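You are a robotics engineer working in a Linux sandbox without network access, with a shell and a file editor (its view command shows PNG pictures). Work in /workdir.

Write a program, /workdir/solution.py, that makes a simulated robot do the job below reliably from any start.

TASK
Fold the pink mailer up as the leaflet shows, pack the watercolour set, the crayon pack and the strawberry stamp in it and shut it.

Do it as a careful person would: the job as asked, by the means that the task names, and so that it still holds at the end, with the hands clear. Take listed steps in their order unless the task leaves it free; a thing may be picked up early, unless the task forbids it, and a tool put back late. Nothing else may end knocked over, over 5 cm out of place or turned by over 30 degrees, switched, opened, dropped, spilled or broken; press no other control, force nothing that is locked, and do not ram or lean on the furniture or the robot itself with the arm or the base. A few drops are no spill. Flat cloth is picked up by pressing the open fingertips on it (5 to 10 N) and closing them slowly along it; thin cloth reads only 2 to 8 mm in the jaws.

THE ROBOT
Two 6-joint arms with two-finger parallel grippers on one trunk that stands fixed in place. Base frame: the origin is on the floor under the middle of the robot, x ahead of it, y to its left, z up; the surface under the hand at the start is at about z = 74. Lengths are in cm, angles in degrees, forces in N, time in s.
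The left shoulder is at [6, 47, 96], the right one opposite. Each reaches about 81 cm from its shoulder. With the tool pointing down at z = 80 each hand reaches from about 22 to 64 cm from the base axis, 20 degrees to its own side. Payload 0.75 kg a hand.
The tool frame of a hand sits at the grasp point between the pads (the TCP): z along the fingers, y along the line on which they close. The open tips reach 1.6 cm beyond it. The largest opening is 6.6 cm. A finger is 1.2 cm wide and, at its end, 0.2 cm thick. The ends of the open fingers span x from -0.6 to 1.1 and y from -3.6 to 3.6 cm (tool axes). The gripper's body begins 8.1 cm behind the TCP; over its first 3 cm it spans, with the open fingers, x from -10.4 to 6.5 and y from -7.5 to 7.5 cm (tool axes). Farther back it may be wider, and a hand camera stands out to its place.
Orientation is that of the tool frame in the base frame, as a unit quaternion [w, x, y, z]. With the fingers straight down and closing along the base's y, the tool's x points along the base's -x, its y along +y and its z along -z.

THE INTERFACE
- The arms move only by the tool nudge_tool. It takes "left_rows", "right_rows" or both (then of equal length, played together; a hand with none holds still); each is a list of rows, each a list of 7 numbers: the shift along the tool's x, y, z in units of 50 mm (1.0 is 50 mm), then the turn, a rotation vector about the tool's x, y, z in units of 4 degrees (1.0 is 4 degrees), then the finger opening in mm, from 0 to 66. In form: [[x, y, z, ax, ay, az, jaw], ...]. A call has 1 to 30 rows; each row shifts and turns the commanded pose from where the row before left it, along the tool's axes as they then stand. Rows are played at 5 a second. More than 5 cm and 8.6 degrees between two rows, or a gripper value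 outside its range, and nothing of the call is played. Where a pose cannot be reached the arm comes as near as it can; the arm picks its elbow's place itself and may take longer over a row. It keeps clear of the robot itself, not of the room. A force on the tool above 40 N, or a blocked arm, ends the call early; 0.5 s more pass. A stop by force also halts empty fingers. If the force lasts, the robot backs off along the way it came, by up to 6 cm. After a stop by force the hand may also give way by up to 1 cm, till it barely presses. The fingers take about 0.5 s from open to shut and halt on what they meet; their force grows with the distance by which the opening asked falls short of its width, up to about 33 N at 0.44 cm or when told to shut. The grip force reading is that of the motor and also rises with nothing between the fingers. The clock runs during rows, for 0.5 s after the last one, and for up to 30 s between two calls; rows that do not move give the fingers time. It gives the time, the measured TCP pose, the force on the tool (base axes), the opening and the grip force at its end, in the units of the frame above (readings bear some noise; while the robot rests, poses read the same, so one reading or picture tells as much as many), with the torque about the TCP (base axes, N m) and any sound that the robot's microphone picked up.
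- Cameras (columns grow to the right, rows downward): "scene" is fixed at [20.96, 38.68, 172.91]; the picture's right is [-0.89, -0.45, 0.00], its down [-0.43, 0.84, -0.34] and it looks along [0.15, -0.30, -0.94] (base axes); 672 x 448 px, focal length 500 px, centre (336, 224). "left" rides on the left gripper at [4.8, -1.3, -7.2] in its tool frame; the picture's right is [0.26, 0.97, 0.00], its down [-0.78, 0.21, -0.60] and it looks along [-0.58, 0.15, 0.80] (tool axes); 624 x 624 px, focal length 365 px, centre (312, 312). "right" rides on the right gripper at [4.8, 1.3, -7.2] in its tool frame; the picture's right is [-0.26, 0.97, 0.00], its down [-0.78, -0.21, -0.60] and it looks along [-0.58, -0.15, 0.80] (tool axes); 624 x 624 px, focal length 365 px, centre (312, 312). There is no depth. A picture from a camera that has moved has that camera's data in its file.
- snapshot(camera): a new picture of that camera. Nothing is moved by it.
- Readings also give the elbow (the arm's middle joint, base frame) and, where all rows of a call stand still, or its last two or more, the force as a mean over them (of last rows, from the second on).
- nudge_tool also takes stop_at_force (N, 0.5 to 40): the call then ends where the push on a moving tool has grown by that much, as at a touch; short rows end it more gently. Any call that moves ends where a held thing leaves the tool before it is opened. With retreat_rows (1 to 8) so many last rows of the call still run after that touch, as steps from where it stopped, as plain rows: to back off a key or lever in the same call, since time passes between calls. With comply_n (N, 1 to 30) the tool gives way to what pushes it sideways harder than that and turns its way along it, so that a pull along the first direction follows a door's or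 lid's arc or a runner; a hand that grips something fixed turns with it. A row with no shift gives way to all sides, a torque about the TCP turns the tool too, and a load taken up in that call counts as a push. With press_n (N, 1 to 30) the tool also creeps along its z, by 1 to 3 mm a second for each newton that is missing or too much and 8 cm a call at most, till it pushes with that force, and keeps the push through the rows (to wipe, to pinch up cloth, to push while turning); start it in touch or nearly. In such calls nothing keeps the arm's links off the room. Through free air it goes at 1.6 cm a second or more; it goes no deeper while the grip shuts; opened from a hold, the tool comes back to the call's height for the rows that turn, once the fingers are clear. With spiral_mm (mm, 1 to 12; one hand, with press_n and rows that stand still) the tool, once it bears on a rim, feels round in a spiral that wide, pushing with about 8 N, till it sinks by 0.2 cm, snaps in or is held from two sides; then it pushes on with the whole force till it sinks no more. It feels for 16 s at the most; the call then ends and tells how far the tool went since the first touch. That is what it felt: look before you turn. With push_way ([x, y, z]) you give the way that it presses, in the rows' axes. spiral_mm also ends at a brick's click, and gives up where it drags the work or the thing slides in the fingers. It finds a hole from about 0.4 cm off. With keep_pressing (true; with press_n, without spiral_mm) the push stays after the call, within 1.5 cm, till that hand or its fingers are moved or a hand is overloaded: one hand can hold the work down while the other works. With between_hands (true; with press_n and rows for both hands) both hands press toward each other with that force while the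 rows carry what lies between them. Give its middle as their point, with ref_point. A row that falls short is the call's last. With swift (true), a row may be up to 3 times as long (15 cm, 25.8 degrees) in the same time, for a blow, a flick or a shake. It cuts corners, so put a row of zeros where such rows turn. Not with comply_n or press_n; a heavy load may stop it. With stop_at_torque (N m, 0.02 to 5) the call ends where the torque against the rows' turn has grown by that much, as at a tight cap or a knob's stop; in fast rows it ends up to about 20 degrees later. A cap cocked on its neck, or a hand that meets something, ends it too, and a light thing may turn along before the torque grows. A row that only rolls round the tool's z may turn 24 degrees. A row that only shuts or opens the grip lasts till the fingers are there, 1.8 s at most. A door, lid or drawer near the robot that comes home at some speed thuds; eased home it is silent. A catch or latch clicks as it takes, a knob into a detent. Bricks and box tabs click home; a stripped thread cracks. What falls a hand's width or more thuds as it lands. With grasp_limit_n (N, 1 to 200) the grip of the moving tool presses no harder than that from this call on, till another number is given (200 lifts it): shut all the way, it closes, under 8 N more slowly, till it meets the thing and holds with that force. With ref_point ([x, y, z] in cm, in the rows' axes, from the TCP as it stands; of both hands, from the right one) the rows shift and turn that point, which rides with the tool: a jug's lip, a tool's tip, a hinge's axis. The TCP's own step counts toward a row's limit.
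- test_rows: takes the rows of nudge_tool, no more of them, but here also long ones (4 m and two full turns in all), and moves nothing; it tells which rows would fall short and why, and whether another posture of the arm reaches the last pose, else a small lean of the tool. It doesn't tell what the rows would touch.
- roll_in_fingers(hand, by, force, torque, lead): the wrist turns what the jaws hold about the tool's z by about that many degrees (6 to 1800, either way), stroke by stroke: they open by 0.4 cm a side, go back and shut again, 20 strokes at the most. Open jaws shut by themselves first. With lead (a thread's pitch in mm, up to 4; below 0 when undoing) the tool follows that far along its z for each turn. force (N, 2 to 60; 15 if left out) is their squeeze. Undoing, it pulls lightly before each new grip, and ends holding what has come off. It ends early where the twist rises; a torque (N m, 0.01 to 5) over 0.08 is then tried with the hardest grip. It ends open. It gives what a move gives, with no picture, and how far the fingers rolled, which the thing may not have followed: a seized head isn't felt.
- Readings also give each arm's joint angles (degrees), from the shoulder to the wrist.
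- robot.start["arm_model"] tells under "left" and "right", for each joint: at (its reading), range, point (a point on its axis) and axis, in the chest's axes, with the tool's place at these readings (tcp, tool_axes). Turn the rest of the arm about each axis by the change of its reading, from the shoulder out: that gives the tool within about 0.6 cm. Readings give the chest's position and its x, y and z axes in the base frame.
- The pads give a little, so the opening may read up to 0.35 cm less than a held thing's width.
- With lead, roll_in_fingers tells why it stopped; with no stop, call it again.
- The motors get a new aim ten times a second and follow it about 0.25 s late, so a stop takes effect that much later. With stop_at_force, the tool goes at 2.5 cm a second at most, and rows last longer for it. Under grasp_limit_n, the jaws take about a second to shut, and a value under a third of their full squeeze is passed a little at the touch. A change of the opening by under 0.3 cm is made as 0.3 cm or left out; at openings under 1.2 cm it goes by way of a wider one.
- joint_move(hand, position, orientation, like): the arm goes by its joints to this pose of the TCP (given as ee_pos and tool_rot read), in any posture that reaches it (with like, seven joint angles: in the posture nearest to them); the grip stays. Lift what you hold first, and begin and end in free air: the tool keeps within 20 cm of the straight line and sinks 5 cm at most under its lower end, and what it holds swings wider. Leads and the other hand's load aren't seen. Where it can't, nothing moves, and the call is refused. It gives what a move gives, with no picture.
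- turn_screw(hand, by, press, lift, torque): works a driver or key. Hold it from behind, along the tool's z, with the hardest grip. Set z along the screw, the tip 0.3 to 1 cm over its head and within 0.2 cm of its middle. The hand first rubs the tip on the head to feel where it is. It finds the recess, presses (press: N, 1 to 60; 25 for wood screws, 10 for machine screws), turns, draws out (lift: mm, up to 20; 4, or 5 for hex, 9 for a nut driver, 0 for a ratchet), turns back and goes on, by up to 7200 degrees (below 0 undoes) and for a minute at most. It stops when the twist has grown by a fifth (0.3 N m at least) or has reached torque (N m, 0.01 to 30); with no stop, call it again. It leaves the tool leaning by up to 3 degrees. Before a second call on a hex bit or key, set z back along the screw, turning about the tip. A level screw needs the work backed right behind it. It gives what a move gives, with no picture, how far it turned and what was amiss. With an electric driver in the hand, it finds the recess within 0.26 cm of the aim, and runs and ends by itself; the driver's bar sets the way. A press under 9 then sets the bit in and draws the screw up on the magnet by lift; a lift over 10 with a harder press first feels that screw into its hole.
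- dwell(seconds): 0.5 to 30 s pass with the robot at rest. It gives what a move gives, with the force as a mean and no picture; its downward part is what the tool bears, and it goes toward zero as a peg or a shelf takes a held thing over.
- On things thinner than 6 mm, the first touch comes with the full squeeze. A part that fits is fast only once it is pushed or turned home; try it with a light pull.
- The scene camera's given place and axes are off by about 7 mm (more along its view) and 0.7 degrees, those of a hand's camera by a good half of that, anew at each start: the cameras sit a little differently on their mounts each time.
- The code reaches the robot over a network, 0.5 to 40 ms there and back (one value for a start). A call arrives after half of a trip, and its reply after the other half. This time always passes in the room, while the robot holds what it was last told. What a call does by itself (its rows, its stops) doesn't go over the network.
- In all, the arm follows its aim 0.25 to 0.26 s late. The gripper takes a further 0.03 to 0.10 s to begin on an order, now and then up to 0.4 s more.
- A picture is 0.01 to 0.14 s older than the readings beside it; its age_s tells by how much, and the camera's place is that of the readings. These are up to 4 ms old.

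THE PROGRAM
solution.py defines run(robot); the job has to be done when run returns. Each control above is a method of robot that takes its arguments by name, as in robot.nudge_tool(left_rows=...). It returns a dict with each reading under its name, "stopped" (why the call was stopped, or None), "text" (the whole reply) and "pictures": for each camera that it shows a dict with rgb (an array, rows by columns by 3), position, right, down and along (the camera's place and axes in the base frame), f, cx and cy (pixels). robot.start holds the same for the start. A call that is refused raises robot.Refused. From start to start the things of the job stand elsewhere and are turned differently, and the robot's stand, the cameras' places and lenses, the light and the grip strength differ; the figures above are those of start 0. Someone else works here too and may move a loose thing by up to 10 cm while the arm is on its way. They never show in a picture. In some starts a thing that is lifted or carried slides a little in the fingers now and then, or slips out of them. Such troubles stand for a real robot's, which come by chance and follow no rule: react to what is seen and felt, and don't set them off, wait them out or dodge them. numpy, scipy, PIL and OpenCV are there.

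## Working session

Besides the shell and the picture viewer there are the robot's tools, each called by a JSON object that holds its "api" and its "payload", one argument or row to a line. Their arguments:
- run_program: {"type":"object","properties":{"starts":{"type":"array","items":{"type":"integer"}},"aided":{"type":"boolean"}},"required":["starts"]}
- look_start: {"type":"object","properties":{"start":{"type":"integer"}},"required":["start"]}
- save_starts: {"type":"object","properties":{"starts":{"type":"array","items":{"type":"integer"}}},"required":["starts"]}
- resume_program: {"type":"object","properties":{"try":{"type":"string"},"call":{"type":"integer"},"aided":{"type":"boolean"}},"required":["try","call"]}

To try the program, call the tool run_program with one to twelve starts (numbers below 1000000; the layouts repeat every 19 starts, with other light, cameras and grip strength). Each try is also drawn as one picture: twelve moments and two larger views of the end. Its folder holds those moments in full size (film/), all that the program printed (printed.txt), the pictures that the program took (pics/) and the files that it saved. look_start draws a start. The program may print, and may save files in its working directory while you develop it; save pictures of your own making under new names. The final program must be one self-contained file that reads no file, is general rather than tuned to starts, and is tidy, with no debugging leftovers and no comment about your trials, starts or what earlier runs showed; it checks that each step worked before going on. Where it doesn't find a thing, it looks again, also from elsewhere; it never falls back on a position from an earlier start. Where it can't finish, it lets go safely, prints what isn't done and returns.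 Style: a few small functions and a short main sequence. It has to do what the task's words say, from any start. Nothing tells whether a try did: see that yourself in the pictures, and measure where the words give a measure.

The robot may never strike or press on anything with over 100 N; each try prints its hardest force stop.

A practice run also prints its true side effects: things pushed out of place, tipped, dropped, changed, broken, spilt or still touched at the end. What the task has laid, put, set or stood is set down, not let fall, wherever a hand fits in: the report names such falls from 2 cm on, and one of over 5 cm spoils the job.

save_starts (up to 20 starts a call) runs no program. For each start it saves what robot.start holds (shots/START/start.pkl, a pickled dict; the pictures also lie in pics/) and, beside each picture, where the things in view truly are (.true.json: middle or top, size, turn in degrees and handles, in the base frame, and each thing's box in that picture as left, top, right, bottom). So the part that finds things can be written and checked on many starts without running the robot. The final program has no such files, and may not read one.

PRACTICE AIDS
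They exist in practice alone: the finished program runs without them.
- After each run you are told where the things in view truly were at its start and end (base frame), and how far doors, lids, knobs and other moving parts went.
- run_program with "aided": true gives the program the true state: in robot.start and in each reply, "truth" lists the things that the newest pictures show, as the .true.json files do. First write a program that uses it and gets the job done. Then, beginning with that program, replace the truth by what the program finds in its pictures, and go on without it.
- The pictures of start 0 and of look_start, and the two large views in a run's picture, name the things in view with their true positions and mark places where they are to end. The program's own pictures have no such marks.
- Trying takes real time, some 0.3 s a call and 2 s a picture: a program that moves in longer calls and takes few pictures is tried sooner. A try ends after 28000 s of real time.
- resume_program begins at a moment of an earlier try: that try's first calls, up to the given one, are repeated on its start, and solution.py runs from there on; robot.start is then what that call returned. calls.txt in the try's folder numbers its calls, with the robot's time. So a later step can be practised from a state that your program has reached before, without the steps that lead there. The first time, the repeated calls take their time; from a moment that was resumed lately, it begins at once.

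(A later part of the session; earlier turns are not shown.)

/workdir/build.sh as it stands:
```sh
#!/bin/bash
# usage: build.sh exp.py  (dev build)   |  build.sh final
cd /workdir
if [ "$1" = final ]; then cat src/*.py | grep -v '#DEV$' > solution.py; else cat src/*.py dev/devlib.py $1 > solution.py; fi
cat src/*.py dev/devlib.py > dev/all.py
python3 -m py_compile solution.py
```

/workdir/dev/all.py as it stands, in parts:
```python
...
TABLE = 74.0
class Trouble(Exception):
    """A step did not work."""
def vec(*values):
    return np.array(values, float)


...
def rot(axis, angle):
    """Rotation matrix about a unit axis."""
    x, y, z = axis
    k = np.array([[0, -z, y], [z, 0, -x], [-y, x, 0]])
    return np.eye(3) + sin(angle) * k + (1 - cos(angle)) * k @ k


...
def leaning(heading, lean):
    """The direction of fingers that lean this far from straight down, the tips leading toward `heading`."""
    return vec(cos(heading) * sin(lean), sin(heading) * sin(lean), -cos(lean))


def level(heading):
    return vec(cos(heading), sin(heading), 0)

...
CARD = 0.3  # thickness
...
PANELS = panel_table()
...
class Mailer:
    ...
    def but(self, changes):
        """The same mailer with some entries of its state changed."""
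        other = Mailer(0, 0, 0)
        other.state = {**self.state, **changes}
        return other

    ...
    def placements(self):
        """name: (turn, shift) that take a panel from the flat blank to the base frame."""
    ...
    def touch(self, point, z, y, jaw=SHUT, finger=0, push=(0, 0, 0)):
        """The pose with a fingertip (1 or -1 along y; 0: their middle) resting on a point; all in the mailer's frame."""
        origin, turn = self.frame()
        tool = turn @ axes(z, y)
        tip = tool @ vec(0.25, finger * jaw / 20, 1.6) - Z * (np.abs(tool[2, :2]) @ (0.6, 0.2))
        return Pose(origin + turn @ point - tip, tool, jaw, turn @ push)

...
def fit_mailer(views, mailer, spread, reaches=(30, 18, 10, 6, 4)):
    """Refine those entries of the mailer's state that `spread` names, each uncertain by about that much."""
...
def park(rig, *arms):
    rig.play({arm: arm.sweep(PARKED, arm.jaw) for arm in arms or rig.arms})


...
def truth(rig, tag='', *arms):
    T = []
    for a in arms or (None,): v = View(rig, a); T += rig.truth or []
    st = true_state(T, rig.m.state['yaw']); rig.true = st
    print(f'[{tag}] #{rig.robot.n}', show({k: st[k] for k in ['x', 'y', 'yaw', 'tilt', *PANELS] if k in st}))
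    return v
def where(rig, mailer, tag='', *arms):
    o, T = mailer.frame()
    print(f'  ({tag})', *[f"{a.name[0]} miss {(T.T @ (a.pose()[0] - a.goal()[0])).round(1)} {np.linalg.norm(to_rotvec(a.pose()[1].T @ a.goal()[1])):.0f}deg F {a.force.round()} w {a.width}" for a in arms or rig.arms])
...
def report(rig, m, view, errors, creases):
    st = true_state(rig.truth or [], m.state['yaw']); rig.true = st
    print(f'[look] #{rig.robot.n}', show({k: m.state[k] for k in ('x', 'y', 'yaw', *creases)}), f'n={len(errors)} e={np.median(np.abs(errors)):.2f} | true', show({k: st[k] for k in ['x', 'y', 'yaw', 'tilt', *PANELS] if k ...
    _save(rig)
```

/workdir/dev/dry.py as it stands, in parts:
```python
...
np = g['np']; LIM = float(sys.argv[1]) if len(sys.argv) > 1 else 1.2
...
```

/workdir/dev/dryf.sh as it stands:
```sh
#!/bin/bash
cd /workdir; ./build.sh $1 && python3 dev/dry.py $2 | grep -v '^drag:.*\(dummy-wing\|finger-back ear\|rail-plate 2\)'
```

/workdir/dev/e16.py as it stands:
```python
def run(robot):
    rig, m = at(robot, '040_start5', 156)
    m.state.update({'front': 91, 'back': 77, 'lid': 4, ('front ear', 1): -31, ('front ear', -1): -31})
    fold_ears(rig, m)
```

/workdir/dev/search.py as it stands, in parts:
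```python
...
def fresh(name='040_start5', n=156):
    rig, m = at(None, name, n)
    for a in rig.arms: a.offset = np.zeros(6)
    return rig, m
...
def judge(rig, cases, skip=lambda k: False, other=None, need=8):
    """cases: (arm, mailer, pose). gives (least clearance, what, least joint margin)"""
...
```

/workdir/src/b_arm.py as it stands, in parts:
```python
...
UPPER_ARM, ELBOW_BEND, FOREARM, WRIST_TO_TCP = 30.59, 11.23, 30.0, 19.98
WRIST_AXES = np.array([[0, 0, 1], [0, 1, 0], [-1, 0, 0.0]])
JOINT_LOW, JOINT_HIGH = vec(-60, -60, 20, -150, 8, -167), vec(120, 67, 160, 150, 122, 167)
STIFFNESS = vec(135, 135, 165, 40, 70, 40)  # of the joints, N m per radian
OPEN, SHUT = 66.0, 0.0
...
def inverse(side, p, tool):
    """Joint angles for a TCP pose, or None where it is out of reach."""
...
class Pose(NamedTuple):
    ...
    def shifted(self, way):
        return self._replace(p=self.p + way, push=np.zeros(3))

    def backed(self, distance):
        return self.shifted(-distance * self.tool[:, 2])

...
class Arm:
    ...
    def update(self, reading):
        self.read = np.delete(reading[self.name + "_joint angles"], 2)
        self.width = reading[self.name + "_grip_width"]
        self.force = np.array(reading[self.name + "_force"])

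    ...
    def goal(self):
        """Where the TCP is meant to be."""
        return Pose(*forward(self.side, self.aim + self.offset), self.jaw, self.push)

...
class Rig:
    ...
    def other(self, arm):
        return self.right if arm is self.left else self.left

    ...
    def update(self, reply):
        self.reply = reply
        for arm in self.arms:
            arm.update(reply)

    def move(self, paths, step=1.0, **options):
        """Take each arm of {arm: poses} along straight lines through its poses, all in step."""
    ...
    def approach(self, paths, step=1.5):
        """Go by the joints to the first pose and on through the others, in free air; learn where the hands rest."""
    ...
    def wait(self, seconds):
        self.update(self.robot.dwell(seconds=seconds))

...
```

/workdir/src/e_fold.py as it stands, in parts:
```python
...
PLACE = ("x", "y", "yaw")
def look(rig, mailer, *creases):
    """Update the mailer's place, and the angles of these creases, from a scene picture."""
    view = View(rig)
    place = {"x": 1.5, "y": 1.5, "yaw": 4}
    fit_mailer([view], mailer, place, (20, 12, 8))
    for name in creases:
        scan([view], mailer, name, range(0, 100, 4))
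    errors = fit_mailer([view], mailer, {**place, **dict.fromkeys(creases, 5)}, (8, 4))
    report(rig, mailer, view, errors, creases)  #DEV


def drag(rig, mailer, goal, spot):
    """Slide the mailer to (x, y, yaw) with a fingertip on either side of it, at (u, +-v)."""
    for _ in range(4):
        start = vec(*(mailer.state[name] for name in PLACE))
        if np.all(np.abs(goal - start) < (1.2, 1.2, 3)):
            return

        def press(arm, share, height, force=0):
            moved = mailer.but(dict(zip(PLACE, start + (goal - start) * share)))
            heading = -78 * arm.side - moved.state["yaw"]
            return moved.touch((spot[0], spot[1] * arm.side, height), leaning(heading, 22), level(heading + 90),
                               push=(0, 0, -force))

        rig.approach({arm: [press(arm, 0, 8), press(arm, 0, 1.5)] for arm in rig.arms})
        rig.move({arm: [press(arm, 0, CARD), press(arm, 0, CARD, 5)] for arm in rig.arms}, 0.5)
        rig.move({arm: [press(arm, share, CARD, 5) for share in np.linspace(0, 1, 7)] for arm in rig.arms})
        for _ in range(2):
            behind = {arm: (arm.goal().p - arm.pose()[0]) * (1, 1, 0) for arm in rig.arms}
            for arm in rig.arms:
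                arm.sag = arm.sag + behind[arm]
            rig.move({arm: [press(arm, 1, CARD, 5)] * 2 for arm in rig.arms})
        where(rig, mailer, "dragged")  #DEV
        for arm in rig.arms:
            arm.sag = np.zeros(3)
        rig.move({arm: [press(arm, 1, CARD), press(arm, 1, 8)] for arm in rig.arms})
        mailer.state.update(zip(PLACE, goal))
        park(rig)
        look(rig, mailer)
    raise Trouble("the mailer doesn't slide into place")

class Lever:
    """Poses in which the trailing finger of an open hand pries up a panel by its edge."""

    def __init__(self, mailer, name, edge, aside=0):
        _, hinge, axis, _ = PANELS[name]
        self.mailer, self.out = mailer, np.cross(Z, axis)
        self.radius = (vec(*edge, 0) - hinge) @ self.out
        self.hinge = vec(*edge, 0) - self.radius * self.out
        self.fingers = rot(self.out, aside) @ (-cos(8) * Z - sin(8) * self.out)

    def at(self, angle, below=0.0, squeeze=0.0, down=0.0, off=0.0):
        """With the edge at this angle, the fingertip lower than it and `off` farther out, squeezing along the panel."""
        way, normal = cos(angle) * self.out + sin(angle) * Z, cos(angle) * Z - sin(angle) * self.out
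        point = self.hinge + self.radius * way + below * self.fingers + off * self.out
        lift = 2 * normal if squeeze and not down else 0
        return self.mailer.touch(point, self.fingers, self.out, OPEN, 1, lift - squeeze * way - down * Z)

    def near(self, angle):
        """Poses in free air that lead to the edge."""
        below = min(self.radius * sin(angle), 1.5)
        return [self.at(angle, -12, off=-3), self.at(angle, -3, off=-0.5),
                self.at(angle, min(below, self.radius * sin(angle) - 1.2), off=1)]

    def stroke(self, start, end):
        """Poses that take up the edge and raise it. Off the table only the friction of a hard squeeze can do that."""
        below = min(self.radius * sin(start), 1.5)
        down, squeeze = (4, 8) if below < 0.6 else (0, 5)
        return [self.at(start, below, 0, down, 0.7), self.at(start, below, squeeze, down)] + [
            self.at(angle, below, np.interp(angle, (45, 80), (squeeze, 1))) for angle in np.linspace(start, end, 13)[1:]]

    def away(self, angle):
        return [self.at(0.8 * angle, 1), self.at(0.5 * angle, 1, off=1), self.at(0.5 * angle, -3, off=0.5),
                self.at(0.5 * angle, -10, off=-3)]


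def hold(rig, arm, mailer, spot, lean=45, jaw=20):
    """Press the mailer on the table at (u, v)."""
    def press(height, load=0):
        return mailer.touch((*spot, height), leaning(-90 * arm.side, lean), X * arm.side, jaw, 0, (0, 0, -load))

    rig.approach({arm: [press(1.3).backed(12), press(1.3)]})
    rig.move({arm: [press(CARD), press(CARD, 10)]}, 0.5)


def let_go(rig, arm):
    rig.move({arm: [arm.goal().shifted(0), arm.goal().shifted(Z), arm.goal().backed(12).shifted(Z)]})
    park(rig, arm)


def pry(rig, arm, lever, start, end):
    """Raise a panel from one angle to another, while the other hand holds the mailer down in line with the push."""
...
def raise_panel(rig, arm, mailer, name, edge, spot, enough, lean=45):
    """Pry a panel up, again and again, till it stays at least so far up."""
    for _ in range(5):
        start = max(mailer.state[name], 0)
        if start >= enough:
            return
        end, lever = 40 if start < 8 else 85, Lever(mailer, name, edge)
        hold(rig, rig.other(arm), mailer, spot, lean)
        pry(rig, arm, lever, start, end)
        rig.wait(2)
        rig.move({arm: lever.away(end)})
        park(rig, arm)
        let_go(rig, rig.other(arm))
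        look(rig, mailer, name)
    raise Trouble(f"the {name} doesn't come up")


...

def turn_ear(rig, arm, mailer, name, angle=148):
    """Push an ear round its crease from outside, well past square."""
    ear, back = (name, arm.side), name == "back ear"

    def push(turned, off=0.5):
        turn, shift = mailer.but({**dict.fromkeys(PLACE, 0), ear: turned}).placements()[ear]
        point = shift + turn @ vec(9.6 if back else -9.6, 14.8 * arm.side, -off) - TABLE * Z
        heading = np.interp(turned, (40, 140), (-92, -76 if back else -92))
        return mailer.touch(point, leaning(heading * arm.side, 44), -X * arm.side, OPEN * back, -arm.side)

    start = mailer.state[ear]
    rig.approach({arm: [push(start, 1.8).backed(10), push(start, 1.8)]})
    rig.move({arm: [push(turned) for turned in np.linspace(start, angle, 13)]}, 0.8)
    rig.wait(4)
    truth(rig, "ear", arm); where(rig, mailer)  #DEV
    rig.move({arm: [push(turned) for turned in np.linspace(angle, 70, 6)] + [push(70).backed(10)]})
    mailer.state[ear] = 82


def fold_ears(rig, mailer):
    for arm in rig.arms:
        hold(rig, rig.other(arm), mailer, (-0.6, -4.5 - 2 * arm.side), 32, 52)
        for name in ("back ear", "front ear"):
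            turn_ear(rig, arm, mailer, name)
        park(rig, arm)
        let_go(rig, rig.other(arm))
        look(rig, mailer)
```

View /tmp/c.png

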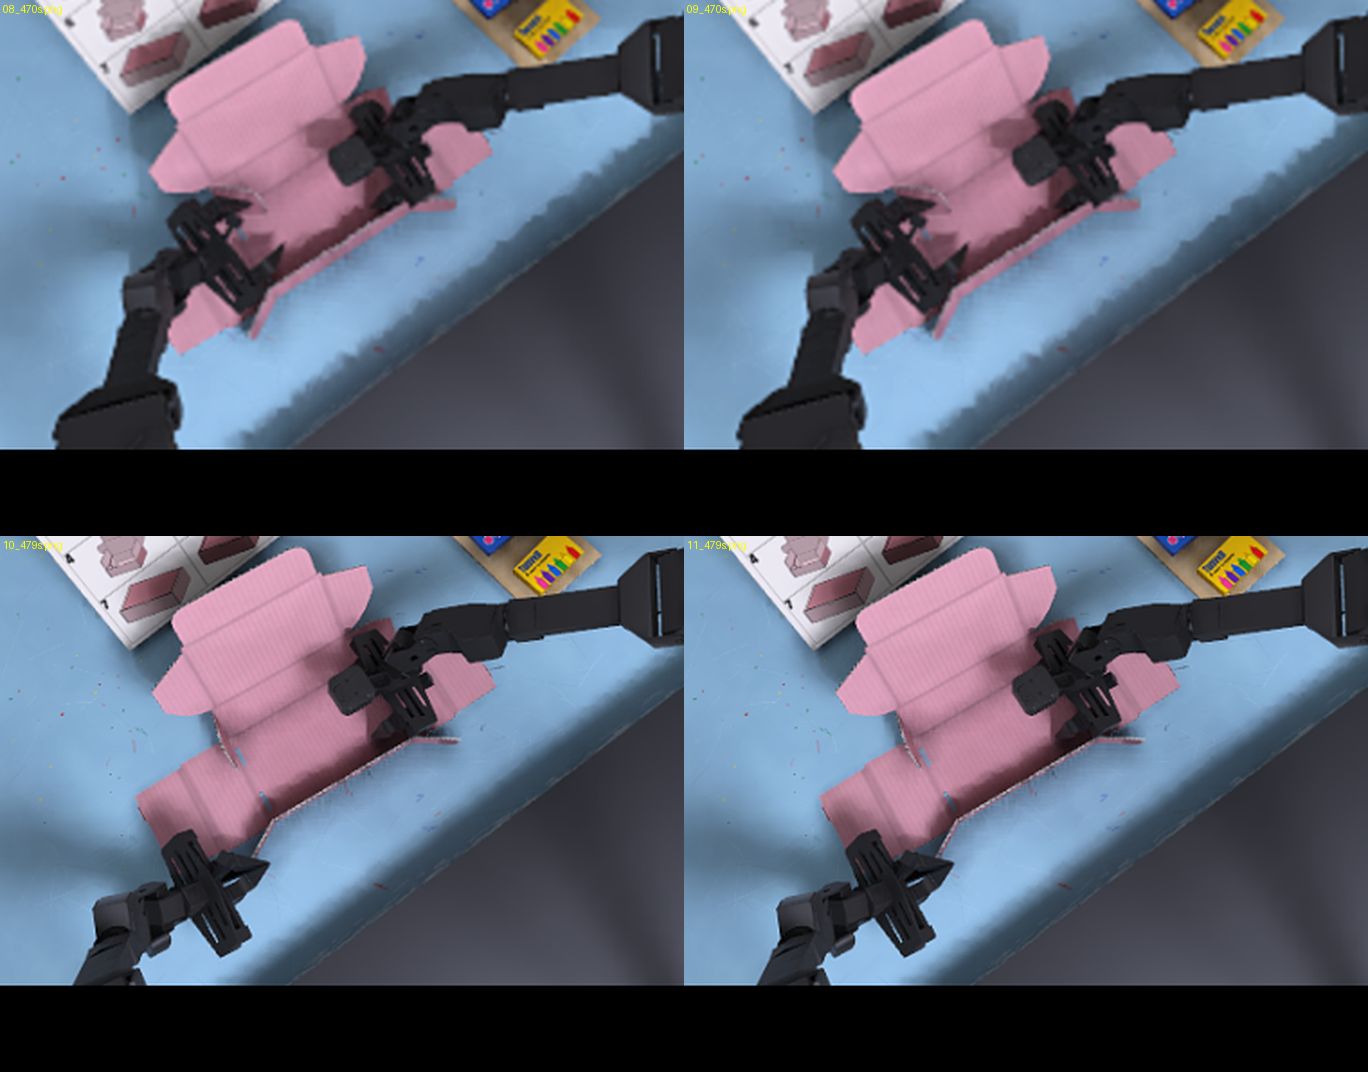

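```bash
cd /workdir; python3 - <<'EOF'
s=open('src/e_fold.py').read()
i=s.index('def turn_ear'); j=s.index('def fold_ears')
s=s[:i]+'''def turn_ear(rig, arm, mailer, wall, angle=148):
    """Push an ear round its crease with one finger of the open hand, well past square."""
    ear, end = (wall + " ear", arm.side), 1 if wall == "back" else -1

    def push(turned, off=0.4):
        state = {ear: turned, wall: np.interp(turned, (0, 90), (mailer.state[wall], 90))}
        turn, shift = mailer.but({**dict.fromkeys(PLACE, 0), **state}).placements()[ear]
        point = shift + turn @ vec(8.8 * end, 14.8 * arm.side, -off) - TABLE * Z
        heading = np.interp(turned, (40, 140), (-92, -84 + 8 * end))
        return mailer.touch(point, leaning(heading * arm.side, 42), -X * arm.side, OPEN, -arm.side * end)

    start = -35 if wall == "front" else 0  # the front ears get bent outward as their wall is pushed over
    rig.approach({arm: [push(start, 2.4).backed(10), push(start, 2.4)]})
    rig.move({arm: [push(turned) for turned in np.linspace(start, angle, 13)]}, 0.8)
    rig.wait(4)
    truth(rig, "ear", arm); where(rig, mailer)  #DEV
    rig.move({arm: [push(turned) for turned in np.linspace(angle, 70, 6)] + [push(70).backed(10)]})
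    mailer.state[ear] = 82
    truth(rig, "after", arm)  #DEV


'''+s[j:].replace('for name in ("back ear", "front ear")','for wall in ("front", "back")').replace('mailer, name)','mailer, wall)')
open('src/e_fold.py','w').write(s)
EOF
dev/dryf.sh dev/e16.py
```

```text
dry ok; least margin (7, 'fold_ears:834/turn_ear:822', 'right', 5, array([50., 46., 86., 65., 15., 94.]))
fold_ears:832/hold:730 r rail-front ear R 1.2
fold_ears:834/turn_ear:822 l finger-front ear L 0.1; rail-wing L 0.0; cam-wing L 0.5; finger-back ear L 0.4
fold_ears:834/turn_ear:825 l rail-wing L 0.0; finger-front ear L 0.1
fold_ears:834/turn_ear:821 l cam-wing L 0.6
fold_ears:836/let_go:734 r rail-front ear R 1.2
fold_ears:832/hold:730 l rail-front 1.1
fold_ears:834/turn_ear:822 r finger-front ear R 0.1; rail-wing R 0.2; cam-other hand 2.1; cam-wing R 0.3; finger-back ear R 0.4
fold_ears:834/turn_ear:825 r cam-other hand 2.1; rail-wing R 0.2; finger-front ear R 0.1
fold_ears:834/turn_ear:821 r cam-wing R 0.5
fold_ears:836/let_go:734 l rail-front 1.1
```

{"api": "resume_program", "payload": {
  "try": "040_start5",
  "call": 156,
  "aided": true
}}

```text
start 5: the program crashed; ended at 523 s after 26 calls; force stops 1, the hardest at 40 N; side effects: prize is still touched; picture: runs/044_start5/film.png
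truly, at the start (base frame, cm): pink mailer middle [31.0, 2.2, 74.1], turned -102.0 degrees; watercolour set middle [52.5, -29.1, 75.7], turned -86.0 degrees; pink mailer inside top [31.4, 2.2, 74.3], turned -102.0 degrees; crayon pack middle [43.7, -30.0, 75.7], turned -81.0 degrees; strawberry stamp middle [61.2, -28.2, 75.8], turned -79.0 degrees; pink mailer back wall middle [40.9, 0.1, 74.1], turned to -0.0 degrees (shut 90.0, open 0.0); pink mailer left outer wall middle [34.1, 16.2, 74.1], turned to 0.0 degrees (shut 90.0, open 0.0); pink mailer left back ear middle [43.6, 13.3, 74.1], turned to 0.0 degrees (shut 90.0, open 0.0); pink mailer front wall middle [21.2, 4.4, 74.1], turned to 0.0 degrees (shut 90.0, open 0.0); pink mailer left wall top middle [34.8, 19.8, 74.1], turned to 0.0 degrees (shut 90.0, open 0.0); pink mailer lid middle [50.5, -2.0, 74.1], turned to 0.0 degrees (shut 90.0, open 0.0); pink mailer right outer wall middle [28.0, -11.7, 74.1], turned to 0.0 degrees (shut 90.0, open 0.0); pink mailer right back ear middle [37.9, -13.1, 74.1], turned to 0.0 degrees (shut 90.0, open 0.0); pink mailer left front ear middle [24.2, 17.5, 74.1], turned to -0.0 degrees (shut 90.0, open 0.0); pink mailer left lid wing middle [53.2, 10.0, 74.1], turned to 0.0 degrees (shut 90.0, open 0.0); pink mailer left inner wall middle [35.6, 23.4, 74.1], turned to 0.0 degrees (shut 90.0, open 0.0)
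truly, at the end (base frame, cm): pink mailer middle [41.6, 12.9, 74.1], turned -92.0 degrees; watercolour set middle [52.5, -29.1, 75.7], turned -86.0 degrees; crayon pack middle [43.7, -30.0, 75.7], turned -81.0 degrees; strawberry stamp middle [61.2, -28.2, 75.8], turned -79.0 degrees; pink mailer right front ear middle [32.6, 0.2, 77.2], turned to -31.1 degrees (shut 90.0, open 0.0); pink mailer front wall middle [34.6, 13.2, 77.5], turned to 83.6 degrees (shut 90.0, open 0.0); pink mailer back wall middle [49.5, 12.7, 77.4], turned to 69.5 degrees (shut 90.0, open 0.0); pink mailer right outer wall middle [41.2, -1.3, 74.2], turned to 0.3 degrees (shut 90.0, open 0.0); pink mailer right wall top middle [41.0, -5.0, 74.2], turned to -0.9 degrees (shut 90.0, open 0.0); pink mailer right inner wall middle [40.9, -8.7, 74.2], turned to 0.8 degrees (shut 90.0, open 0.0); pink mailer left front ear middle [38.0, 23.8, 77.7], turned to 85.6 degrees (shut 90.0, open 0.0); pink mailer right back ear middle [49.0, -0.8, 77.2], turned to -1.2 degrees (shut 90.0, open 0.0); pink mailer left back ear middle [47.0, 23.8, 78.3], turned to 80.5 degrees (shut 90.0, open 0.0); pink mailer lid middle [52.5, 12.6, 86.7], turned to 3.9 degrees (shut 90.0, open 0.0); pink mailer left outer wall middle [42.1, 27.2, 74.2], turned to 0.3 degrees (shut 90.0, open 0.0); pink mailer right lid wing middle [52.1, 0.3, 86.9], turned to 0.2 degrees (shut 90.0, open 0.0)
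truly, parts that move: pink mailer back wall turns from 90 (shut) to 0 (open) degrees: -0 at the start, -0 to 77.1 on the way, 69.5 at the end; pink mailer left outer wall turns from 90 (shut) to 0 (open) degrees: 0 at the start, 0 to 0.3 on the way, 0.3 at the end; pink mailer left back ear turns from 90 (shut) to 0 (open) degrees: 0 at the start, -1.2 to 140.5 on the way, 80.5 at the end; pink mailer front wall turns from 90 (shut) to 0 (open) degrees: 0 at the start, 0 to 90.9 on the way, 83.6 at the end; pink mailer left wall top turns from 90 (shut) to 0 (open) degrees: 0 at the start, 0 to 0.3 on the way, 0.2 at the end; pink mailer lid turns from 90 (shut) to 0 (open) degrees: 0 at the start, 0 to 3.9 on the way, 3.9 at the end; pink mailer right outer wall turns from 90 (shut) to 0 (open) degrees: 0 at the start, 0 to 0.3 on the way, 0.3 at the end; pink mailer right back ear turns from 90 (shut) to 0 (open) degrees: 0 at the start, -1.2 to 0 on the way, -1.2 at the end
[ear] #164 x=41.2 y=12.3 yaw=-3 front=82 back=72 Lfe=148 Rfe=-31
  () l miss [-0.2 -0.  -0.4] 1deg F [ 9. -2. -7.] w 6.6 r miss [-0.1 -0.1 -0.3] 0deg F [ 5.  8. 19.] w 5.18
[after] #166 x=41.2 y=12.3 yaw=-3 front=81 back=72 lid=4 Lw=22 Rfe=-31
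[ear] #171 x=41.1 y=12.2 yaw=-3 front=81 back=70 Lfe=138 Lbe=140 Rfe=-31
  () l miss [ 0.3  0.1 -0. ] 0deg F [-7.  5.  5.] w 6.57 r miss [-0.1 -0.1 -0.2] 0deg F [ 3.  5. 20.] w 5.18
[after] #173 x=41.1 y=12.2 yaw=-3 front=81 back=70 Lfe=86 Lbe=81 Rfe=-31
[look] #177 x=41.2 y=11.7 yaw=-2 n=240 e=0.76 | true x=41.1 y=12.2 yaw=-3 front=81 back=70 lid=4 Lfe=86 Lbe=81 Lw=22
SHORT left stopped in row 7 (right hand): the force on the tool passed its limit at 40 N (the readings are from after the stop); the commanded pose is now the measured one []
SHORT right stopped in row 7 (right hand): the force on the tool passed its limit at 40 N (the readings are from after the stop); the commanded pose is now the measured one []
Traceback (most recent call last):
  File "solution.py", line 957, in run
    fold_ears(rig, m)
    ~~~~~~~~~^^^^^^^^
  File "solution.py", line 834, in fold_ears
    turn_ear(rig, arm, mailer, wall)
    ~~~~~~~~^^^^^^^^^^^^^^^^^^^^^^^^
  File "solution.py", line 821, in turn_ear
    rig.approach({arm: [push(start, 2.4).backed(10), push(start, 2.4)]})
    ~~~~~~~~~~~~^^^^^^^^^^^^^^^^^^^^^^^^^^^^^^^^^^^^^^^^^^^^^^^^^^^^^^^^
  File "solution.py", line 272, in approach
    self.move({arm: poses[1:] for arm, poses in paths.items()}, step)
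    ~~~~~~~~~^^^^^^^^^^^^^^^^^^^^^^^^^^^^^^^^^^^^^^^^^^^^^^^^^^^^^^^^
  File "solution.py", line 265, in move
    return self.play(tracks, **options)
           ~~~~~~~~~^^^^^^^^^^^^^^^^^^^
  File "solution.py", line 931, in _play2
    _save(self); r = _play(self, tracks, **o); _save(self); return r
                     ~~~~~^^^^^^^^^^^^^^^^^^^
  File "solution.py", line 245, in play
    raise Trouble(reply["stopped"] or "a hand fell short")
<run_path>.Trouble: stopped in row 7 (right hand): the force on the tool passed its limit at 40 N (the readings are from after the stop); the commanded pose is now the measured one
```

```bash
cd /workdir; python3 - <<'EOF'
s=open('src/e_fold.py').read()
s=s.replace('''        heading = np.interp(turned, (40, 140), (-92, -84 + 8 * end))
        return mailer.touch(point, leaning(heading * arm.side, 42), -X * arm.side, OPEN, -arm.side * end)

    start = -35 if wall == "front" else 0  # the front ears get bent outward as their wall is pushed over
    rig.approach({arm: [push(start, 2.4).backed(10), push(start, 2.4)]})
''','''        heading = arm.side * np.interp(turned, (-20, 0, 40, 140), (-72, -92, -92, -84 + 8 * end))
        return mailer.touch(point, leaning(heading, 42), level(heading - 90), OPEN, -arm.side * end)

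    start, off = (0, 2.4) if wall == "back" else (-20, 3.5)  # pushing the front wall over bends its ears outward
    rig.approach({arm: [push(start, off).backed(10), push(start, off)]})
''')
s=s.replace('''    errors = fit_mailer([view], mailer, {**place, **dict.fromkeys(creases, 5)}, (8, 4))
    report(rig, mailer, view, errors, creases)  #DEV''','''    bent = [name for name in PANELS if mailer.state[name] or name in creases]
    errors = fit_mailer([view], mailer, {**place, **dict.fromkeys(bent, 6)}, (12, 8, 4))
    report(rig, mailer, view, errors, bent)  #DEV''')
s=s.replace('''    for arm in rig.arms:
        hold(rig, rig.other(arm), mailer, (-0.6''','''    for arm in rig.arms:
        if mailer.state["back ear", arm.side] > 60: continue  #DEV
        hold(rig, rig.other(arm), mailer, (-0.6''')
open('src/e_fold.py','w').write(s)
EOF
cat > dev/e18.py <<'EOF'
def run(robot):
    rig, m = at(robot, '044_start5', 177)
    look(rig, m)
    fold_ears(rig, m)
EOF
dev/dryf.sh dev/e18.py
```

```text
dry ok; least margin (2, 'fold_ears:836/turn_ear:822', 'right', 5, array([ 52.,  13., 129., 108.,  10.,  63.]))
fold_ears:834/hold:731 l rail-front 1.1
fold_ears:836/turn_ear:822 r rail-plate 0.7; dummy-plate 1.8; finger-plate 2.7; cam-wing R 0.4
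fold_ears:836/turn_ear:823 r finger-front ear R 0.0; rail-wing R 0.3; cam-other hand 1.4; cam-wing R 0.5; finger-back ear R 0.4
fold_ears:836/turn_ear:826 r cam-other hand 1.4; rail-wing R 0.2; finger-front ear R 0.0
fold_ears:838/let_go:735 l rail-front 1.1
```

```bash
cd /workdir; python3 - <<'EOF'
s=open('src/e_fold.py').read()
s=s.replace('''        return mailer.touch(point, leaning(heading, 42), level(heading - 90), OPEN, -arm.side * end)
''','''        lean = 42 if wall == "back" else np.interp(turned, (-20, 60), (22, 42))
        return mailer.touch(point, leaning(heading, lean), level(heading - 90), OPEN, -arm.side * end)
''').replace('(-72, -92, -92, -84 + 8 * end)','(-74, -92, -92, -84 + 8 * end)')
open('src/e_fold.py','w').write(s)
EOF
dev/dryf.sh dev/e18.py; dev/dryf.sh dev/e16.py; ./build.sh dev/e18.py
```

```text
dry ok; least margin (8, 'fold_ears:837/turn_ear:823', 'right', 6, array([ 55.,  18., 105.,  13.,  34., 159.]))
fold_ears:835/hold:731 l rail-front 1.1
fold_ears:837/turn_ear:824 r finger-front ear R 0.0; rail-wing R 0.3; cam-other hand 1.4; cam-wing R 0.5; finger-back ear R 0.4
fold_ears:837/turn_ear:827 r cam-other hand 1.4; rail-wing R 0.2; finger-front ear R 0.0
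fold_ears:837/turn_ear:823 r cam-wing R 0.4
fold_ears:839/let_go:735 l rail-front 1.1
dry ok; least margin (5, 'fold_ears:837/turn_ear:823', 'right', 6, array([ 57.,  18., 105.,  12.,  33., 162.]))
fold_ears:835/hold:731 r rail-front ear R 1.2
fold_ears:837/turn_ear:824 l finger-front ear L 0.0; rail-wing L 0.1; cam-wing L 0.5; finger-back ear L 0.4
fold_ears:837/turn_ear:827 l rail-wing L 0.0; finger-front ear L 0.0
fold_ears:837/turn_ear:823 l cam-wing L 0.6
fold_ears:839/let_go:735 r rail-front ear R 1.2
fold_ears:835/hold:731 l rail-front 1.1
fold_ears:837/turn_ear:823 r rail-plate 2.6; cam-wing R 0.4
fold_ears:837/turn_ear:824 r finger-front ear R 0.0; rail-wing R 0.3; cam-other hand 1.4; cam-wing R 0.5; finger-back ear R 0.4
fold_ears:837/turn_ear:827 r cam-other hand 1.4; rail-wing R 0.2; finger-front ear R 0.0
fold_ears:839/let_go:735 l rail-front 1.1
```

```bash
cd /workdir; sed -i 's/(-74, -92, -92, -84 + 8 \* end)/(-78, -92, -92, -84 + 8 * end)/' src/e_fold.py; sed -i 's/8, -167), vec(120, 67, 160, 150, 122, 167)/8, -171), vec(120, 67, 160, 150, 122, 171)/' src/b_arm.py; dev/dryf.sh dev/e18.py | head -1
```

```text
dry ok; least margin (9, 'fold_ears:837/turn_ear:824', 'right', 5, array([ 49.,  46.,  85.,  64.,  17., 102.]))
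```

{"api": "resume_program", "payload": {
  "try": "044_start5",
  "call": 177,
  "aided": true
}}

```text
start 5: the program ran to its end; ended at 572 s after 22 calls; force stops 0; side effects: none; picture: runs/045_start5/film.png
truly, at the start (base frame, cm): pink mailer middle [31.0, 2.2, 74.1], turned -102.0 degrees; watercolour set middle [52.5, -29.1, 75.7], turned -86.0 degrees; pink mailer inside top [31.4, 2.2, 74.3], turned -102.0 degrees; crayon pack middle [43.7, -30.0, 75.7], turned -81.0 degrees; strawberry stamp middle [61.2, -28.2, 75.8], turned -79.0 degrees; pink mailer back wall middle [40.9, 0.1, 74.1], turned to -0.0 degrees (shut 90.0, open 0.0); pink mailer left outer wall middle [34.1, 16.2, 74.1], turned to 0.0 degrees (shut 90.0, open 0.0); pink mailer left back ear middle [43.6, 13.3, 74.1], turned to 0.0 degrees (shut 90.0, open 0.0); pink mailer front wall middle [21.2, 4.4, 74.1], turned to 0.0 degrees (shut 90.0, open 0.0); pink mailer left wall top middle [34.8, 19.8, 74.1], turned to 0.0 degrees (shut 90.0, open 0.0); pink mailer lid middle [50.5, -2.0, 74.1], turned to 0.0 degrees (shut 90.0, open 0.0); pink mailer right outer wall middle [28.0, -11.7, 74.1], turned to 0.0 degrees (shut 90.0, open 0.0); pink mailer right back ear middle [37.9, -13.1, 74.1], turned to 0.0 degrees (shut 90.0, open 0.0); pink mailer left front ear middle [24.2, 17.5, 74.1], turned to -0.0 degrees (shut 90.0, open 0.0); pink mailer left lid wing middle [53.2, 10.0, 74.1], turned to 0.0 degrees (shut 90.0, open 0.0); pink mailer left inner wall middle [35.6, 23.4, 74.1], turned to 0.0 degrees (shut 90.0, open 0.0)
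truly, at the end (base frame, cm): pink mailer middle [41.0, 12.3, 74.1], turned -93.0 degrees; watercolour set middle [52.5, -29.1, 75.7], turned -86.0 degrees; pink mailer inside top [41.4, 12.3, 74.3], turned -93.0 degrees; crayon pack middle [43.7, -30.0, 75.7], turned -81.0 degrees; strawberry stamp middle [61.2, -28.2, 75.8], turned -79.0 degrees; pink mailer left lid wing middle [51.6, 23.9, 87.1], turned to 22.4 degrees (shut 90.0, open 0.0); pink mailer tuck flap middle [54.7, 11.7, 95.8], turned to 0.1 degrees (shut 90.0, open 0.0); pink mailer left inner wall middle [42.0, 34.0, 74.2], turned to 0.1 degrees (shut 90.0, open 0.0); pink mailer left back ear middle [46.6, 23.0, 78.3], turned to 80.8 degrees (shut 90.0, open 0.0); pink mailer left wall top middle [41.9, 30.3, 74.2], turned to 0.2 degrees (shut 90.0, open 0.0); prize board middle [52.5, -29.1, 74.4], turned -84.0 degrees; pink mailer left front ear middle [37.0, 23.3, 78.0], turned to 85.8 degrees (shut 90.0, open 0.0); pink mailer left outer wall middle [41.7, 26.6, 74.2], turned to 0.0 degrees (shut 90.0, open 0.0); pink mailer lid middle [51.9, 11.8, 86.7], turned to 3.9 degrees (shut 90.0, open 0.0); pink mailer back wall middle [48.8, 11.9, 77.3], turned to 69.1 degrees (shut 90.0, open 0.0); pink mailer front wall middle [33.5, 12.7, 77.4], turned to 76.3 degrees (shut 90.0, open 0.0)
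truly, parts that move: pink mailer back wall turns from 90 (shut) to 0 (open) degrees: -0 at the start, -0 to 77.1 on the way, 69.1 at the end; pink mailer left outer wall turns from 90 (shut) to 0 (open) degrees: 0 at the start, 0 to 0.2 on the way, 0 at the end; pink mailer left back ear turns from 90 (shut) to 0 (open) degrees: 0 at the start, -1.2 to 140.5 on the way, 80.8 at the end; pink mailer front wall turns from 90 (shut) to 0 (open) degrees: 0 at the start, 0 to 90.9 on the way, 76.3 at the end; pink mailer left wall top turns from 90 (shut) to 0 (open) degrees: 0 at the start, 0 to 0.3 on the way, 0.2 at the end; pink mailer lid turns from 90 (shut) to 0 (open) degrees: 0 at the start, 0 to 3.9 on the way, 3.9 at the end; pink mailer right outer wall turns from 90 (shut) to 0 (open) degrees: 0 at the start, 0 to 0.1 on the way, 0.1 at the end; pink mailer right back ear turns from 90 (shut) to 0 (open) degrees: 0 at the start, -1.2 to 145.1 on the way, 83.7 at the end
[look] #178 x=41.2 y=11.7 yaw=-3 front=89 back=74 Lfe=82 Lbe=82 Lw=20 Rfe=-39 n=261 e=0.83 | true x=41.1 y=12.2 yaw=-3 front=81 back=70 lid=4 Lfe=86 Lbe=81 Lw=22
[ear] #186 x=41.0 y=12.3 yaw=-3 front=85 back=70 lid=4 Lfe=86 Lbe=81 Rfe=137
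  () l miss [-0.1  0.  -0.1] 0deg F [ 4. -6. 18.] w 5.15 r miss [ 0.2 -0.1 -0.2] 0deg F [-6. -8.  6.] w 6.6
[after] #188 x=41.0 y=12.3 yaw=-3 front=85 back=70 lid=4 Lfe=86 Lbe=81 Rfe=79
[ear] #193 x=41.0 y=12.3 yaw=-3 front=82 back=69 lid=4 Lfe=86 Lbe=81 Rfe=139 Rbe=145
  () l miss [-0.2  0.1 -0.1] 1deg F [ 4. -4. 19.] w 5.15 r miss [ 0.1  0.1 -0.3] 0deg F [-8. -9.  5.] w 6.57
[after] #195 x=41.0 y=12.3 yaw=-3 front=76 back=69 lid=4 Lfe=86 Lbe=81 Rfe=82 Rbe=84
[look] #199 x=40.7 y=11.9 yaw=-3 front=89 back=73 Lfe=82 Lbe=82 Lw=22 Rfe=82 Rbe=85 n=278 e=0.05 | true x=41.0 y=12.3 yaw=-3 front=76 back=69 lid=4 Lfe=86 Lbe=81 Lw=22
```

```bash
cd /workdir; cat >> src/e_fold.py <<'EOF'


def lift_flap(rig, arm, mailer):
    """Raise a side flap whose edge is already off the table till it stands."""
    s = arm.side
    curl = mailer.state["top", s] + mailer.state["inner", s]
    inner, whole = Lever(mailer, ("inner", s), (0, 24.87 * s)), Lever(mailer, ("outer", s), (0, 23.3 * s))
    rig.approach({arm: inner.near(curl)})
    rig.move({arm: inner.stroke(curl, 48)}, 0.4)
    truth(rig, "curled", arm); where(rig, mailer)  #DEV
    rig.move({arm: [whole.at(angle, np.interp(angle, (30, 60, 90), (1.5, 2, 4.5))) for angle in range(30, 96, 5)]}, 0.6)
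    rig.wait(3)
    truth(rig, "lifted", arm); where(rig, mailer)  #DEV
    rig.move({arm: [whole.at(80, 3), whole.at(55, 1), whole.at(55, -8)]})


def roll_side(rig, arm, mailer):
    """One finger rolls the inner wall over the ears and down, while the other keeps the outer wall upright."""
    s = arm.side

    def fingers(first, lean, jaw):
        """With the tip of the leading finger at (v, w)."""
        return mailer.touch((0, first[0] * s, first[1]), leaning(-90 * s, lean), -Y * s, jaw, 1)

    path = [((24, 12), 50, 30), ((21.5, 7.5), 50, 30), ((17, 9), 50, 50), ((13, 10.3), 50, 66), ((10.3, 10.6), 50, 66),
            ((8.4, 10.1), 50, 66), ((6.9, 8.6), 48, 66), ((6.2, 6.9), 38, 60), ((6.3, 5.2), 27, 52), ((7.1, 3.7), 15, 40),
            ((8.4, 2.7), 5, 26), ((9.6, 2.4), 0, 17)]
    poses = [fingers(*step) for step in path]
    rig.approach({arm: poses[:2]})
    for i in (4, 6, 8, 10, 11):  #DEV
        rig.move({arm: poses[i - (2 if i < 11 else 0) + (0 if i in (4, 11) else 1):i + 1]}, 0.5)  #DEV
        truth(rig, f"roll {i}", arm); where(rig, mailer, "", arm)  #DEV
    rig.move({arm: [poses[-1]._replace(jaw=SHUT)] * 4})
    truth(rig, "shut", arm); where(rig, mailer, "", arm)  #DEV
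    rig.move({arm: [poses[-1]._replace(jaw=40), poses[-1]._replace(jaw=40).backed(10)]})
EOF
cat > dev/e19.py <<'EOF'
def sync(rig, m, *arms):
    truth(rig, 'sync', *arms)
    m.state.update({k: x for k, x in getattr(rig, 'true', {}).items() if k not in ('tilt', 'x', 'y', 'yaw')})
def run(robot):
    rig, m = at(robot, '045_start5', 199)
    m.state.update(front=76, back=69)
    arm = rig.right; s = -1
    hold(rig, rig.left, m, (0, 14))
    lever = Lever(m, ('inner', s), (0, 24.87 * s))
    pry(rig, arm, lever, 0, 45)
    rig.wait(2)
    rig.move({arm: lever.away(45)})
    m.state['top', s] = m.state['inner', s] = 7
    if 'DRY' not in globals(): sync(rig, m, arm, None)
    lift_flap(rig, arm, m)
    m.state.update({('top', s): 14, ('inner', s): 14, ('outer', s): 40})
    if 'DRY' not in globals(): sync(rig, m, arm, None)
    roll_side(rig, arm, m)
    park(rig, arm); let_go(rig, rig.left); truth(rig, 'end')
EOF
dev/dryf.sh dev/e19.py
```

```text
  File "solution.py", line 1006, in run
    lift_flap(rig, arm, m)
  File "solution.py", line 851, in lift_flap
    rig.move({arm: [whole.at(angle, np.interp(angle, (30, 60, 90), (1.5, 2, 4.5))) for angle in range(30, 96, 5)]}, 0.6)
  File "solution.py", line 260, in move
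    tracks[arm] += [(arm.reach(p, tool), jaw, push) for p, tool, jaw, push in between]
  File "solution.py", line 207, in reach
    raise Trouble(f"the {self.name} hand can't reach {np.round(p, 1)}")
sol.Trouble: the right hand can't reach [40.1  5.3 84.1]
```

```bash
cd /workdir; sed -i 's/arm = rig.right; s = -1/arm = rig.left; s = 1/; s/hold(rig, rig.left, m, (0, 14))/hold(rig, rig.right, m, (0, -14))/; s/let_go(rig, rig.left)/let_go(rig, rig.right)/' dev/e19.py; dev/dryf.sh dev/e19.py
```

```text
  File "solution.py", line 1009, in run
    roll_side(rig, arm, m)
  File "solution.py", line 871, in roll_side
    rig.move({arm: poses[i - (2 if i < 11 else 0) + (0 if i in (4, 11) else 1):i + 1]}, 0.5)  #DEV
  File "solution.py", line 260, in move
    tracks[arm] += [(arm.reach(p, tool), jaw, push) for p, tool, jaw, push in between]
  File "solution.py", line 207, in reach
    raise Trouble(f"the {self.name} hand can't reach {np.round(p, 1)}")
sol.Trouble: the left hand can't reach [41.  21.3 79.3]

lift_flap:851 l dummy-wing L 0.6
roll_side:871 l finger-inner L 0.0; cam-inner L 0.0; rail-inner L 0.0; dummy-inner L 0.3
```

```bash
cd /workdir; cat > /tmp/s1.py <<'EOF'
import sys; sys.path.insert(0,'/workdir/dev')
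from search import *
rig, m = fresh('045_start5',199)
path = [((24, 12), 50, 30), ((21.5, 7.5), 50, 30), ((13, 10.3), 50, 66), ((6.9, 8.6), 48, 66), ((6.2, 6.9), 38, 60), ((6.3, 5.2), 27, 52), ((7.1, 3.7), 15, 40), ((9.6, 2.4), 0, 17)]
for arm, place in ((rig.left,(41,12.5,0)),(rig.left,(35,-2,0)),(rig.right,(33,12,0))):
    s=arm.side; mm=m.but(dict(zip(PLACE,place))); print(arm.name, place)
    for first,lean,jaw in path:
        p=mm.touch((0, first[0] * s, first[1]), leaning(-90 * s, lean), -Y * s, jaw, 1)
        print('  ',lean, inverse(s,p.p,p.tool).round(), np.linalg.norm(p.p - p.tool[:, 2] * WRIST_TO_TCP - vec(6, 47 * arm.side, 96)).round())
EOF
python3 /tmp/s1.py
```

```text
left (41, 12.5, 0)
   50 [-11.  21. 119.  55.  67. 133.] 36.0
   50 [ -7.  28. 120.  61.  60. 127.] 35.0
   50 [  5.  25. 121.  68.  55. 133.] 35.0
   48 [ 15.  28. 118.  74.  48. 136.] 36.0
   38 [ 20.  27. 116.  62.  41. 150.] 37.0
   27 [ 25.  27. 113.  43.  37. 170.] 38.0
   15 [  30.   28.  108.   21.   38. -166.] 40.0
   0 [  35.   31.  103.   -0.   46. -145.] 42.0
left (35, -2, 0)
   50 [ 15.  14. 132.  75.  50. 135.] 30.0
   50 [ 19.  23. 131.  85.  47. 125.] 30.0
   50 [ 31.  24. 124.  89.  41. 134.] 34.0
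   48 [ 40.  30. 115.  90.  35. 141.] 37.0
   38 [ 43.  30. 110.  67.  29. 166.] 40.0
   27 [  47.   31.  103.   38.   30. -164.] 42.0
   15 [  50.   34.   96.   15.   39. -141.] 45.0
   0 [  53.   39.   86.   -0.   55. -127.] 48.0
right (33, 12, 0)
   50 [ 33.  17. 126.  85.  40. -39.] 33.0
   50 [ 36.  26. 123.  96.  38. -49.] 34.0
   50 [ 45.  29. 112.  92.  33. -36.] 39.0
   48 [ 51.  37. 100.  85.  28. -22.] 43.0
   38 [54. 39. 92. 53. 27. 10.] 46.0
   27 [56. 41. 84. 26. 35. 37.] 49.0
   15 [58. 46. 73. 10. 49. 52.] 52.0
   0 [61. 54. 58.  0. 69. 61.] 56.0
```

```bash
cd /workdir; cat > /tmp/s1.py <<'EOF'
import sys; sys.path.insert(0,'/workdir/dev')
from search import *
rig, m = fresh('045_start5',199)
m.state.update({'front':88,'back':88,'lid':4,('wing',1):22})
path = [((21.5, 7.5), 45, 30), ((13, 10.3), 45, 66), ((6.9, 8.6), 45, 66), ((6.2, 6.9), 38, 60), ((6.3, 5.2), 27, 52), ((7.1, 3.7), 15, 40), ((9.6, 2.4), 0, 17)]
for arm, place in ((rig.left,(41,12.5,0)),(rig.left,(35,-2,0)),(rig.right,(33,12,0)),(rig.right,(37,12,0))):
    s=arm.side; mm=m.but(dict(zip(PLACE,place))); print(arm.name, place)
    for tilt,u in ((15,-2.5),(22,-2),(30,-1)):
        cs=[]
        for first,lean,jaw in path:
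            R=rot(Y,-tilt)
            z=rot(X,-lean*s)@R@-Z; y=rot(X,-lean*s)@Y
            cs.append((arm,mm,mm.touch((u, first[0] * s, first[1]), z, y, jaw, -s)))
        qs=np.array([inverse(s,p.p,p.tool) for _,_,p in cs])
        print('  ',tilt,u,judge(rig,cs,lambda k:k[0]=='finger' and 'ear' in k[1][0],need=0), qs[:,3].round(), qs[:,4].round(), qs[:,5].round())
EOF
python3 /tmp/s1.py
```

```text
left (41, 12.5, 0)
   15 -2.5 (np.float64(0.0), ('left', ('dummy', ('wing', 1))), 3) [ 81.  90. 104.  99.  72.  10. -21.] [46. 39. 34. 25. 15. 15. 29.] [-70. -65. -68. -62. -33.  29.  59.]
   22 -2 (-99, 'reach', np.float64(-4.8528945490012765)) [ 95. 107. 123. 125. 116. -23. -39.] [44. 37. 33. 23.  9.  7. 24.] [-82. -78. -85. -85. -75.  64.  78.]
   30 -1 (-99, 'reach', np.float64(-25.4423289716768)) [ 113.  128.  146.  154.  175. -105.  -66.] [44. 37. 34. 26. 13. 10. 23.] [ -97.  -95. -102. -109. -131.  148.  105.]
left (35, -2, 0)
   15 -2.5 (-99, 'reach', np.float64(-3.515106877174661)) [120. 125. 135. 122.  13. -13. -20.] [33. 24. 20. 11.  8. 24. 42.] [-79. -72. -75. -62.  46.  71.  75.]
   22 -2 (-99, 'reach', np.float64(-26.345739659034393)) [141. 152. 165. 176. -63. -35. -32.] [34. 24. 21. 11.  6. 22. 40.] [ -96.  -94. -101. -113.  125.   95.   87.]
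   30 -1 (-99, 'reach', np.float64(-27.7636946537163)) [ 162.  178. -169. -151.  -99.  -60.  -46.] [38. 28. 26. 18. 15. 24. 39.] [-111. -115. -123. -142.  164.  121.  101.]
right (33, 12, 0)
   15 -2.5 (-99, 'reach', np.float64(-8.367792915758827)) [140. 138. 141.  39.  -9. -14. -17.] [24. 14.  9.  4. 19. 36. 56.] [-81. -72. -71.  30.  76.  79.  77.]
   22 -2 (-99, 'reach', np.float64(-28.623249136759796)) [ 166.  179. -164.  -98.  -37.  -28.  -26.] [25. 15. 11.  6. 18. 34. 54.] [-103. -110. -123.  169.  105.   93.   85.]
   30 -1 (-99, 'reach', np.float64(-21.227238069239064)) [-171. -152. -137. -105.  -62.  -44.  -37.] [30. 21. 19. 16. 22. 35. 53.] [-121. -135. -148.  178.  131.  108.   94.]
right (37, 12, 0)
   15 -2.5 (-99, 'reach', np.float64(-4.190540576230813)) [126. 118. 113.  42.  -1. -11. -16.] [23. 15. 10.  8. 21. 38. 58.] [-71. -56. -46.  23.  65.  72.  72.]
   22 -2 (-99, 'reach', np.float64(-24.727175999570733)) [153. 160. 175. -65. -27. -24. -25.] [23. 13.  8.  3. 18. 35. 55.] [ -94.  -94. -106.  132.   92.   85.   80.]
   30 -1 (-99, 'reach', np.float64(-28.62127401659174)) [ 179. -163. -144. -103.  -56.  -41.  -36.] [27. 18. 15. 12. 20. 35. 53.] [-116. -129. -145.  172.  121.  101.   89.]
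```

```bash
cd /workdir; python3 - <<'EOF'
s=open('src/e_fold.py').read()
i=s.index('def drag'); j=s.index('class Lever')
s=s[:i]+'''def slide(rig, mailer, goal):
    """Slide the mailer to (x, y, yaw) with the left fingertips pressed on its bottom."""
    arm = rig.left
    for _ in range(4):
        start = vec(*(mailer.state[name] for name in PLACE))
        if np.all(np.abs(goal - start) < (1, 1, 3)):
            return
        hold(rig, arm, mailer, (-0.3, -2.5), 28, 52)
        path = [press(mailer.but(dict(zip(PLACE, start + (goal - start) * share))), arm, (-0.3, -2.5), 28, 52, 5)
                for share in np.linspace(0, 1, 7)]
        rig.move({arm: path})
        for _ in range(2):
            arm.sag = arm.sag + (arm.goal().p - arm.pose()[0]) * (1, 1, 0)
            rig.move({arm: path[-1:] * 2})
        where(rig, mailer, "slid", arm)  #DEV
        mailer.state.update(zip(PLACE, goal))
        arm.sag = np.zeros(3)
        let_go(rig, arm)
        look(rig, mailer)
    raise Trouble("the mailer doesn't slide into place")


'''+s[j:]
i=s.index('def hold'); j=s.index('def let_go')
s=s[:i]+'''def press(mailer, arm, spot, lean, jaw, load):
    """The pose that presses the mailer on the table at (u, v), the hand leaning out to its own side."""
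    return mailer.touch((*spot, CARD), leaning(-90 * arm.side, lean), X * arm.side, jaw, 0, (0, 0, -load))


def hold(rig, arm, mailer, spot, lean=45, jaw=20):
    pose = press(mailer, arm, spot, lean, jaw, 10)
    rig.approach({arm: [pose.shifted(Z).backed(12), pose.shifted(Z)]})
    rig.move({arm: [pose.shifted(0), pose]}, 0.5)


'''+s[j:]
s=s.replace('''    def __init__(self, mailer, name, edge, aside=0):
        _, hinge, axis, _ = PANELS[name]
        self.mailer, self.out = mailer, np.cross(Z, axis)''','''    def __init__(self, mailer, name, edge, aside=0, finger=1):
        _, hinge, axis, _ = PANELS[name]
        self.mailer, self.out, self.finger = mailer, np.cross(Z, axis), finger''').replace('self.fingers, self.out, OPEN, 1, lift','self.fingers, self.out * self.finger, OPEN, self.finger, lift')
s=s.replace('''    inner, whole = Lever(mailer, ("inner", s), (0, 24.87 * s)), Lever(mailer, ("outer", s), (0, 23.3 * s))''','''    inner, whole = (Lever(mailer, (name, s), (0, edge * s), 0, -s) for name, edge in (("inner", 24.87), ("outer", 23.3)))''')
s=s.replace('''    rig.move({arm: [whole.at(angle, np.interp(angle, (30, 60, 90), (1.5, 2, 4.5))) for angle in range(30, 96, 5)]}, 0.6)
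''','''    rig.move({arm: [whole.at(angle, np.interp(angle, (30, 60, 90), (1.5, 2, 4.5))) for angle in range(30, 96, 5)]}, 0.6)
''')
i=s.index('    def fingers(first'); j=s.index('    poses = [fingers')
s=s[:i]+'''    def fingers(first, lean, jaw):
        """With the tip of the leading finger at (v, w)."""
        return mailer.touch((0, first[0] * s, first[1]), leaning(-90 * s, lean), -Y, jaw, s)

    path = [((25, 15), 26, 66), ((22, 8), 26, 66), ((17, 9), 26, 66), ((13, 10.2), 26, 66), ((10.3, 10.5), 26, 66),
            ((8.4, 10.1), 26, 66), ((6.8, 8.6), 26, 66), ((6.2, 6.7), 26, 58), ((6.5, 5.1), 22, 49), ((7.3, 3.7), 14, 38),
            ((8.5, 2.8), 5, 25), ((9.6, 2.5), 0, 17)]
'''+s[j:]
open('src/e_fold.py','w').write(s)
EOF
cat > dev/e19.py <<'EOF'
def sync(rig, m, *arms):
    truth(rig, 'sync', *arms)
    m.state.update({k: x for k, x in getattr(rig, 'true', {}).items() if k not in ('tilt', 'x', 'y', 'yaw')})
def run(robot):
    rig, m = at(robot, '045_start5', 199)
    m.state.update(front=76, back=69)
    slide(rig, m, (33, 12, 0))
    arm = rig.right; s = -1
    hold(rig, rig.left, m, (0, 14))
    lever = Lever(m, ('inner', s), (0, 24.87 * s), 0, -s)
    pry(rig, arm, lever, 0, 45)
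    rig.wait(2)
    rig.move({arm: lever.away(45)})
    m.state['top', s] = m.state['inner', s] = 7
    if 'DRY' not in globals(): sync(rig, m, arm, None)
    lift_flap(rig, arm, m)
    m.state.update({('top', s): 14, ('inner', s): 14, ('outer', s): 40})
    if 'DRY' not in globals(): sync(rig, m, arm, None)
    roll_side(rig, arm, m)
    park(rig, arm); let_go(rig, rig.left); truth(rig, 'end')
EOF
dev/dryf.sh dev/e19.py
```

```text
dry ok; least margin (3, 'roll_side:862', 'right', 6, array([  42.,   20.,  117.,   43.,   29., -168.]))
slide:669 l cam-front 0.0; finger-front 0.0
slide:672 l cam-front 0.1
roll_side:864 r finger-inner R 0.0; rail-inner R 0.2
```

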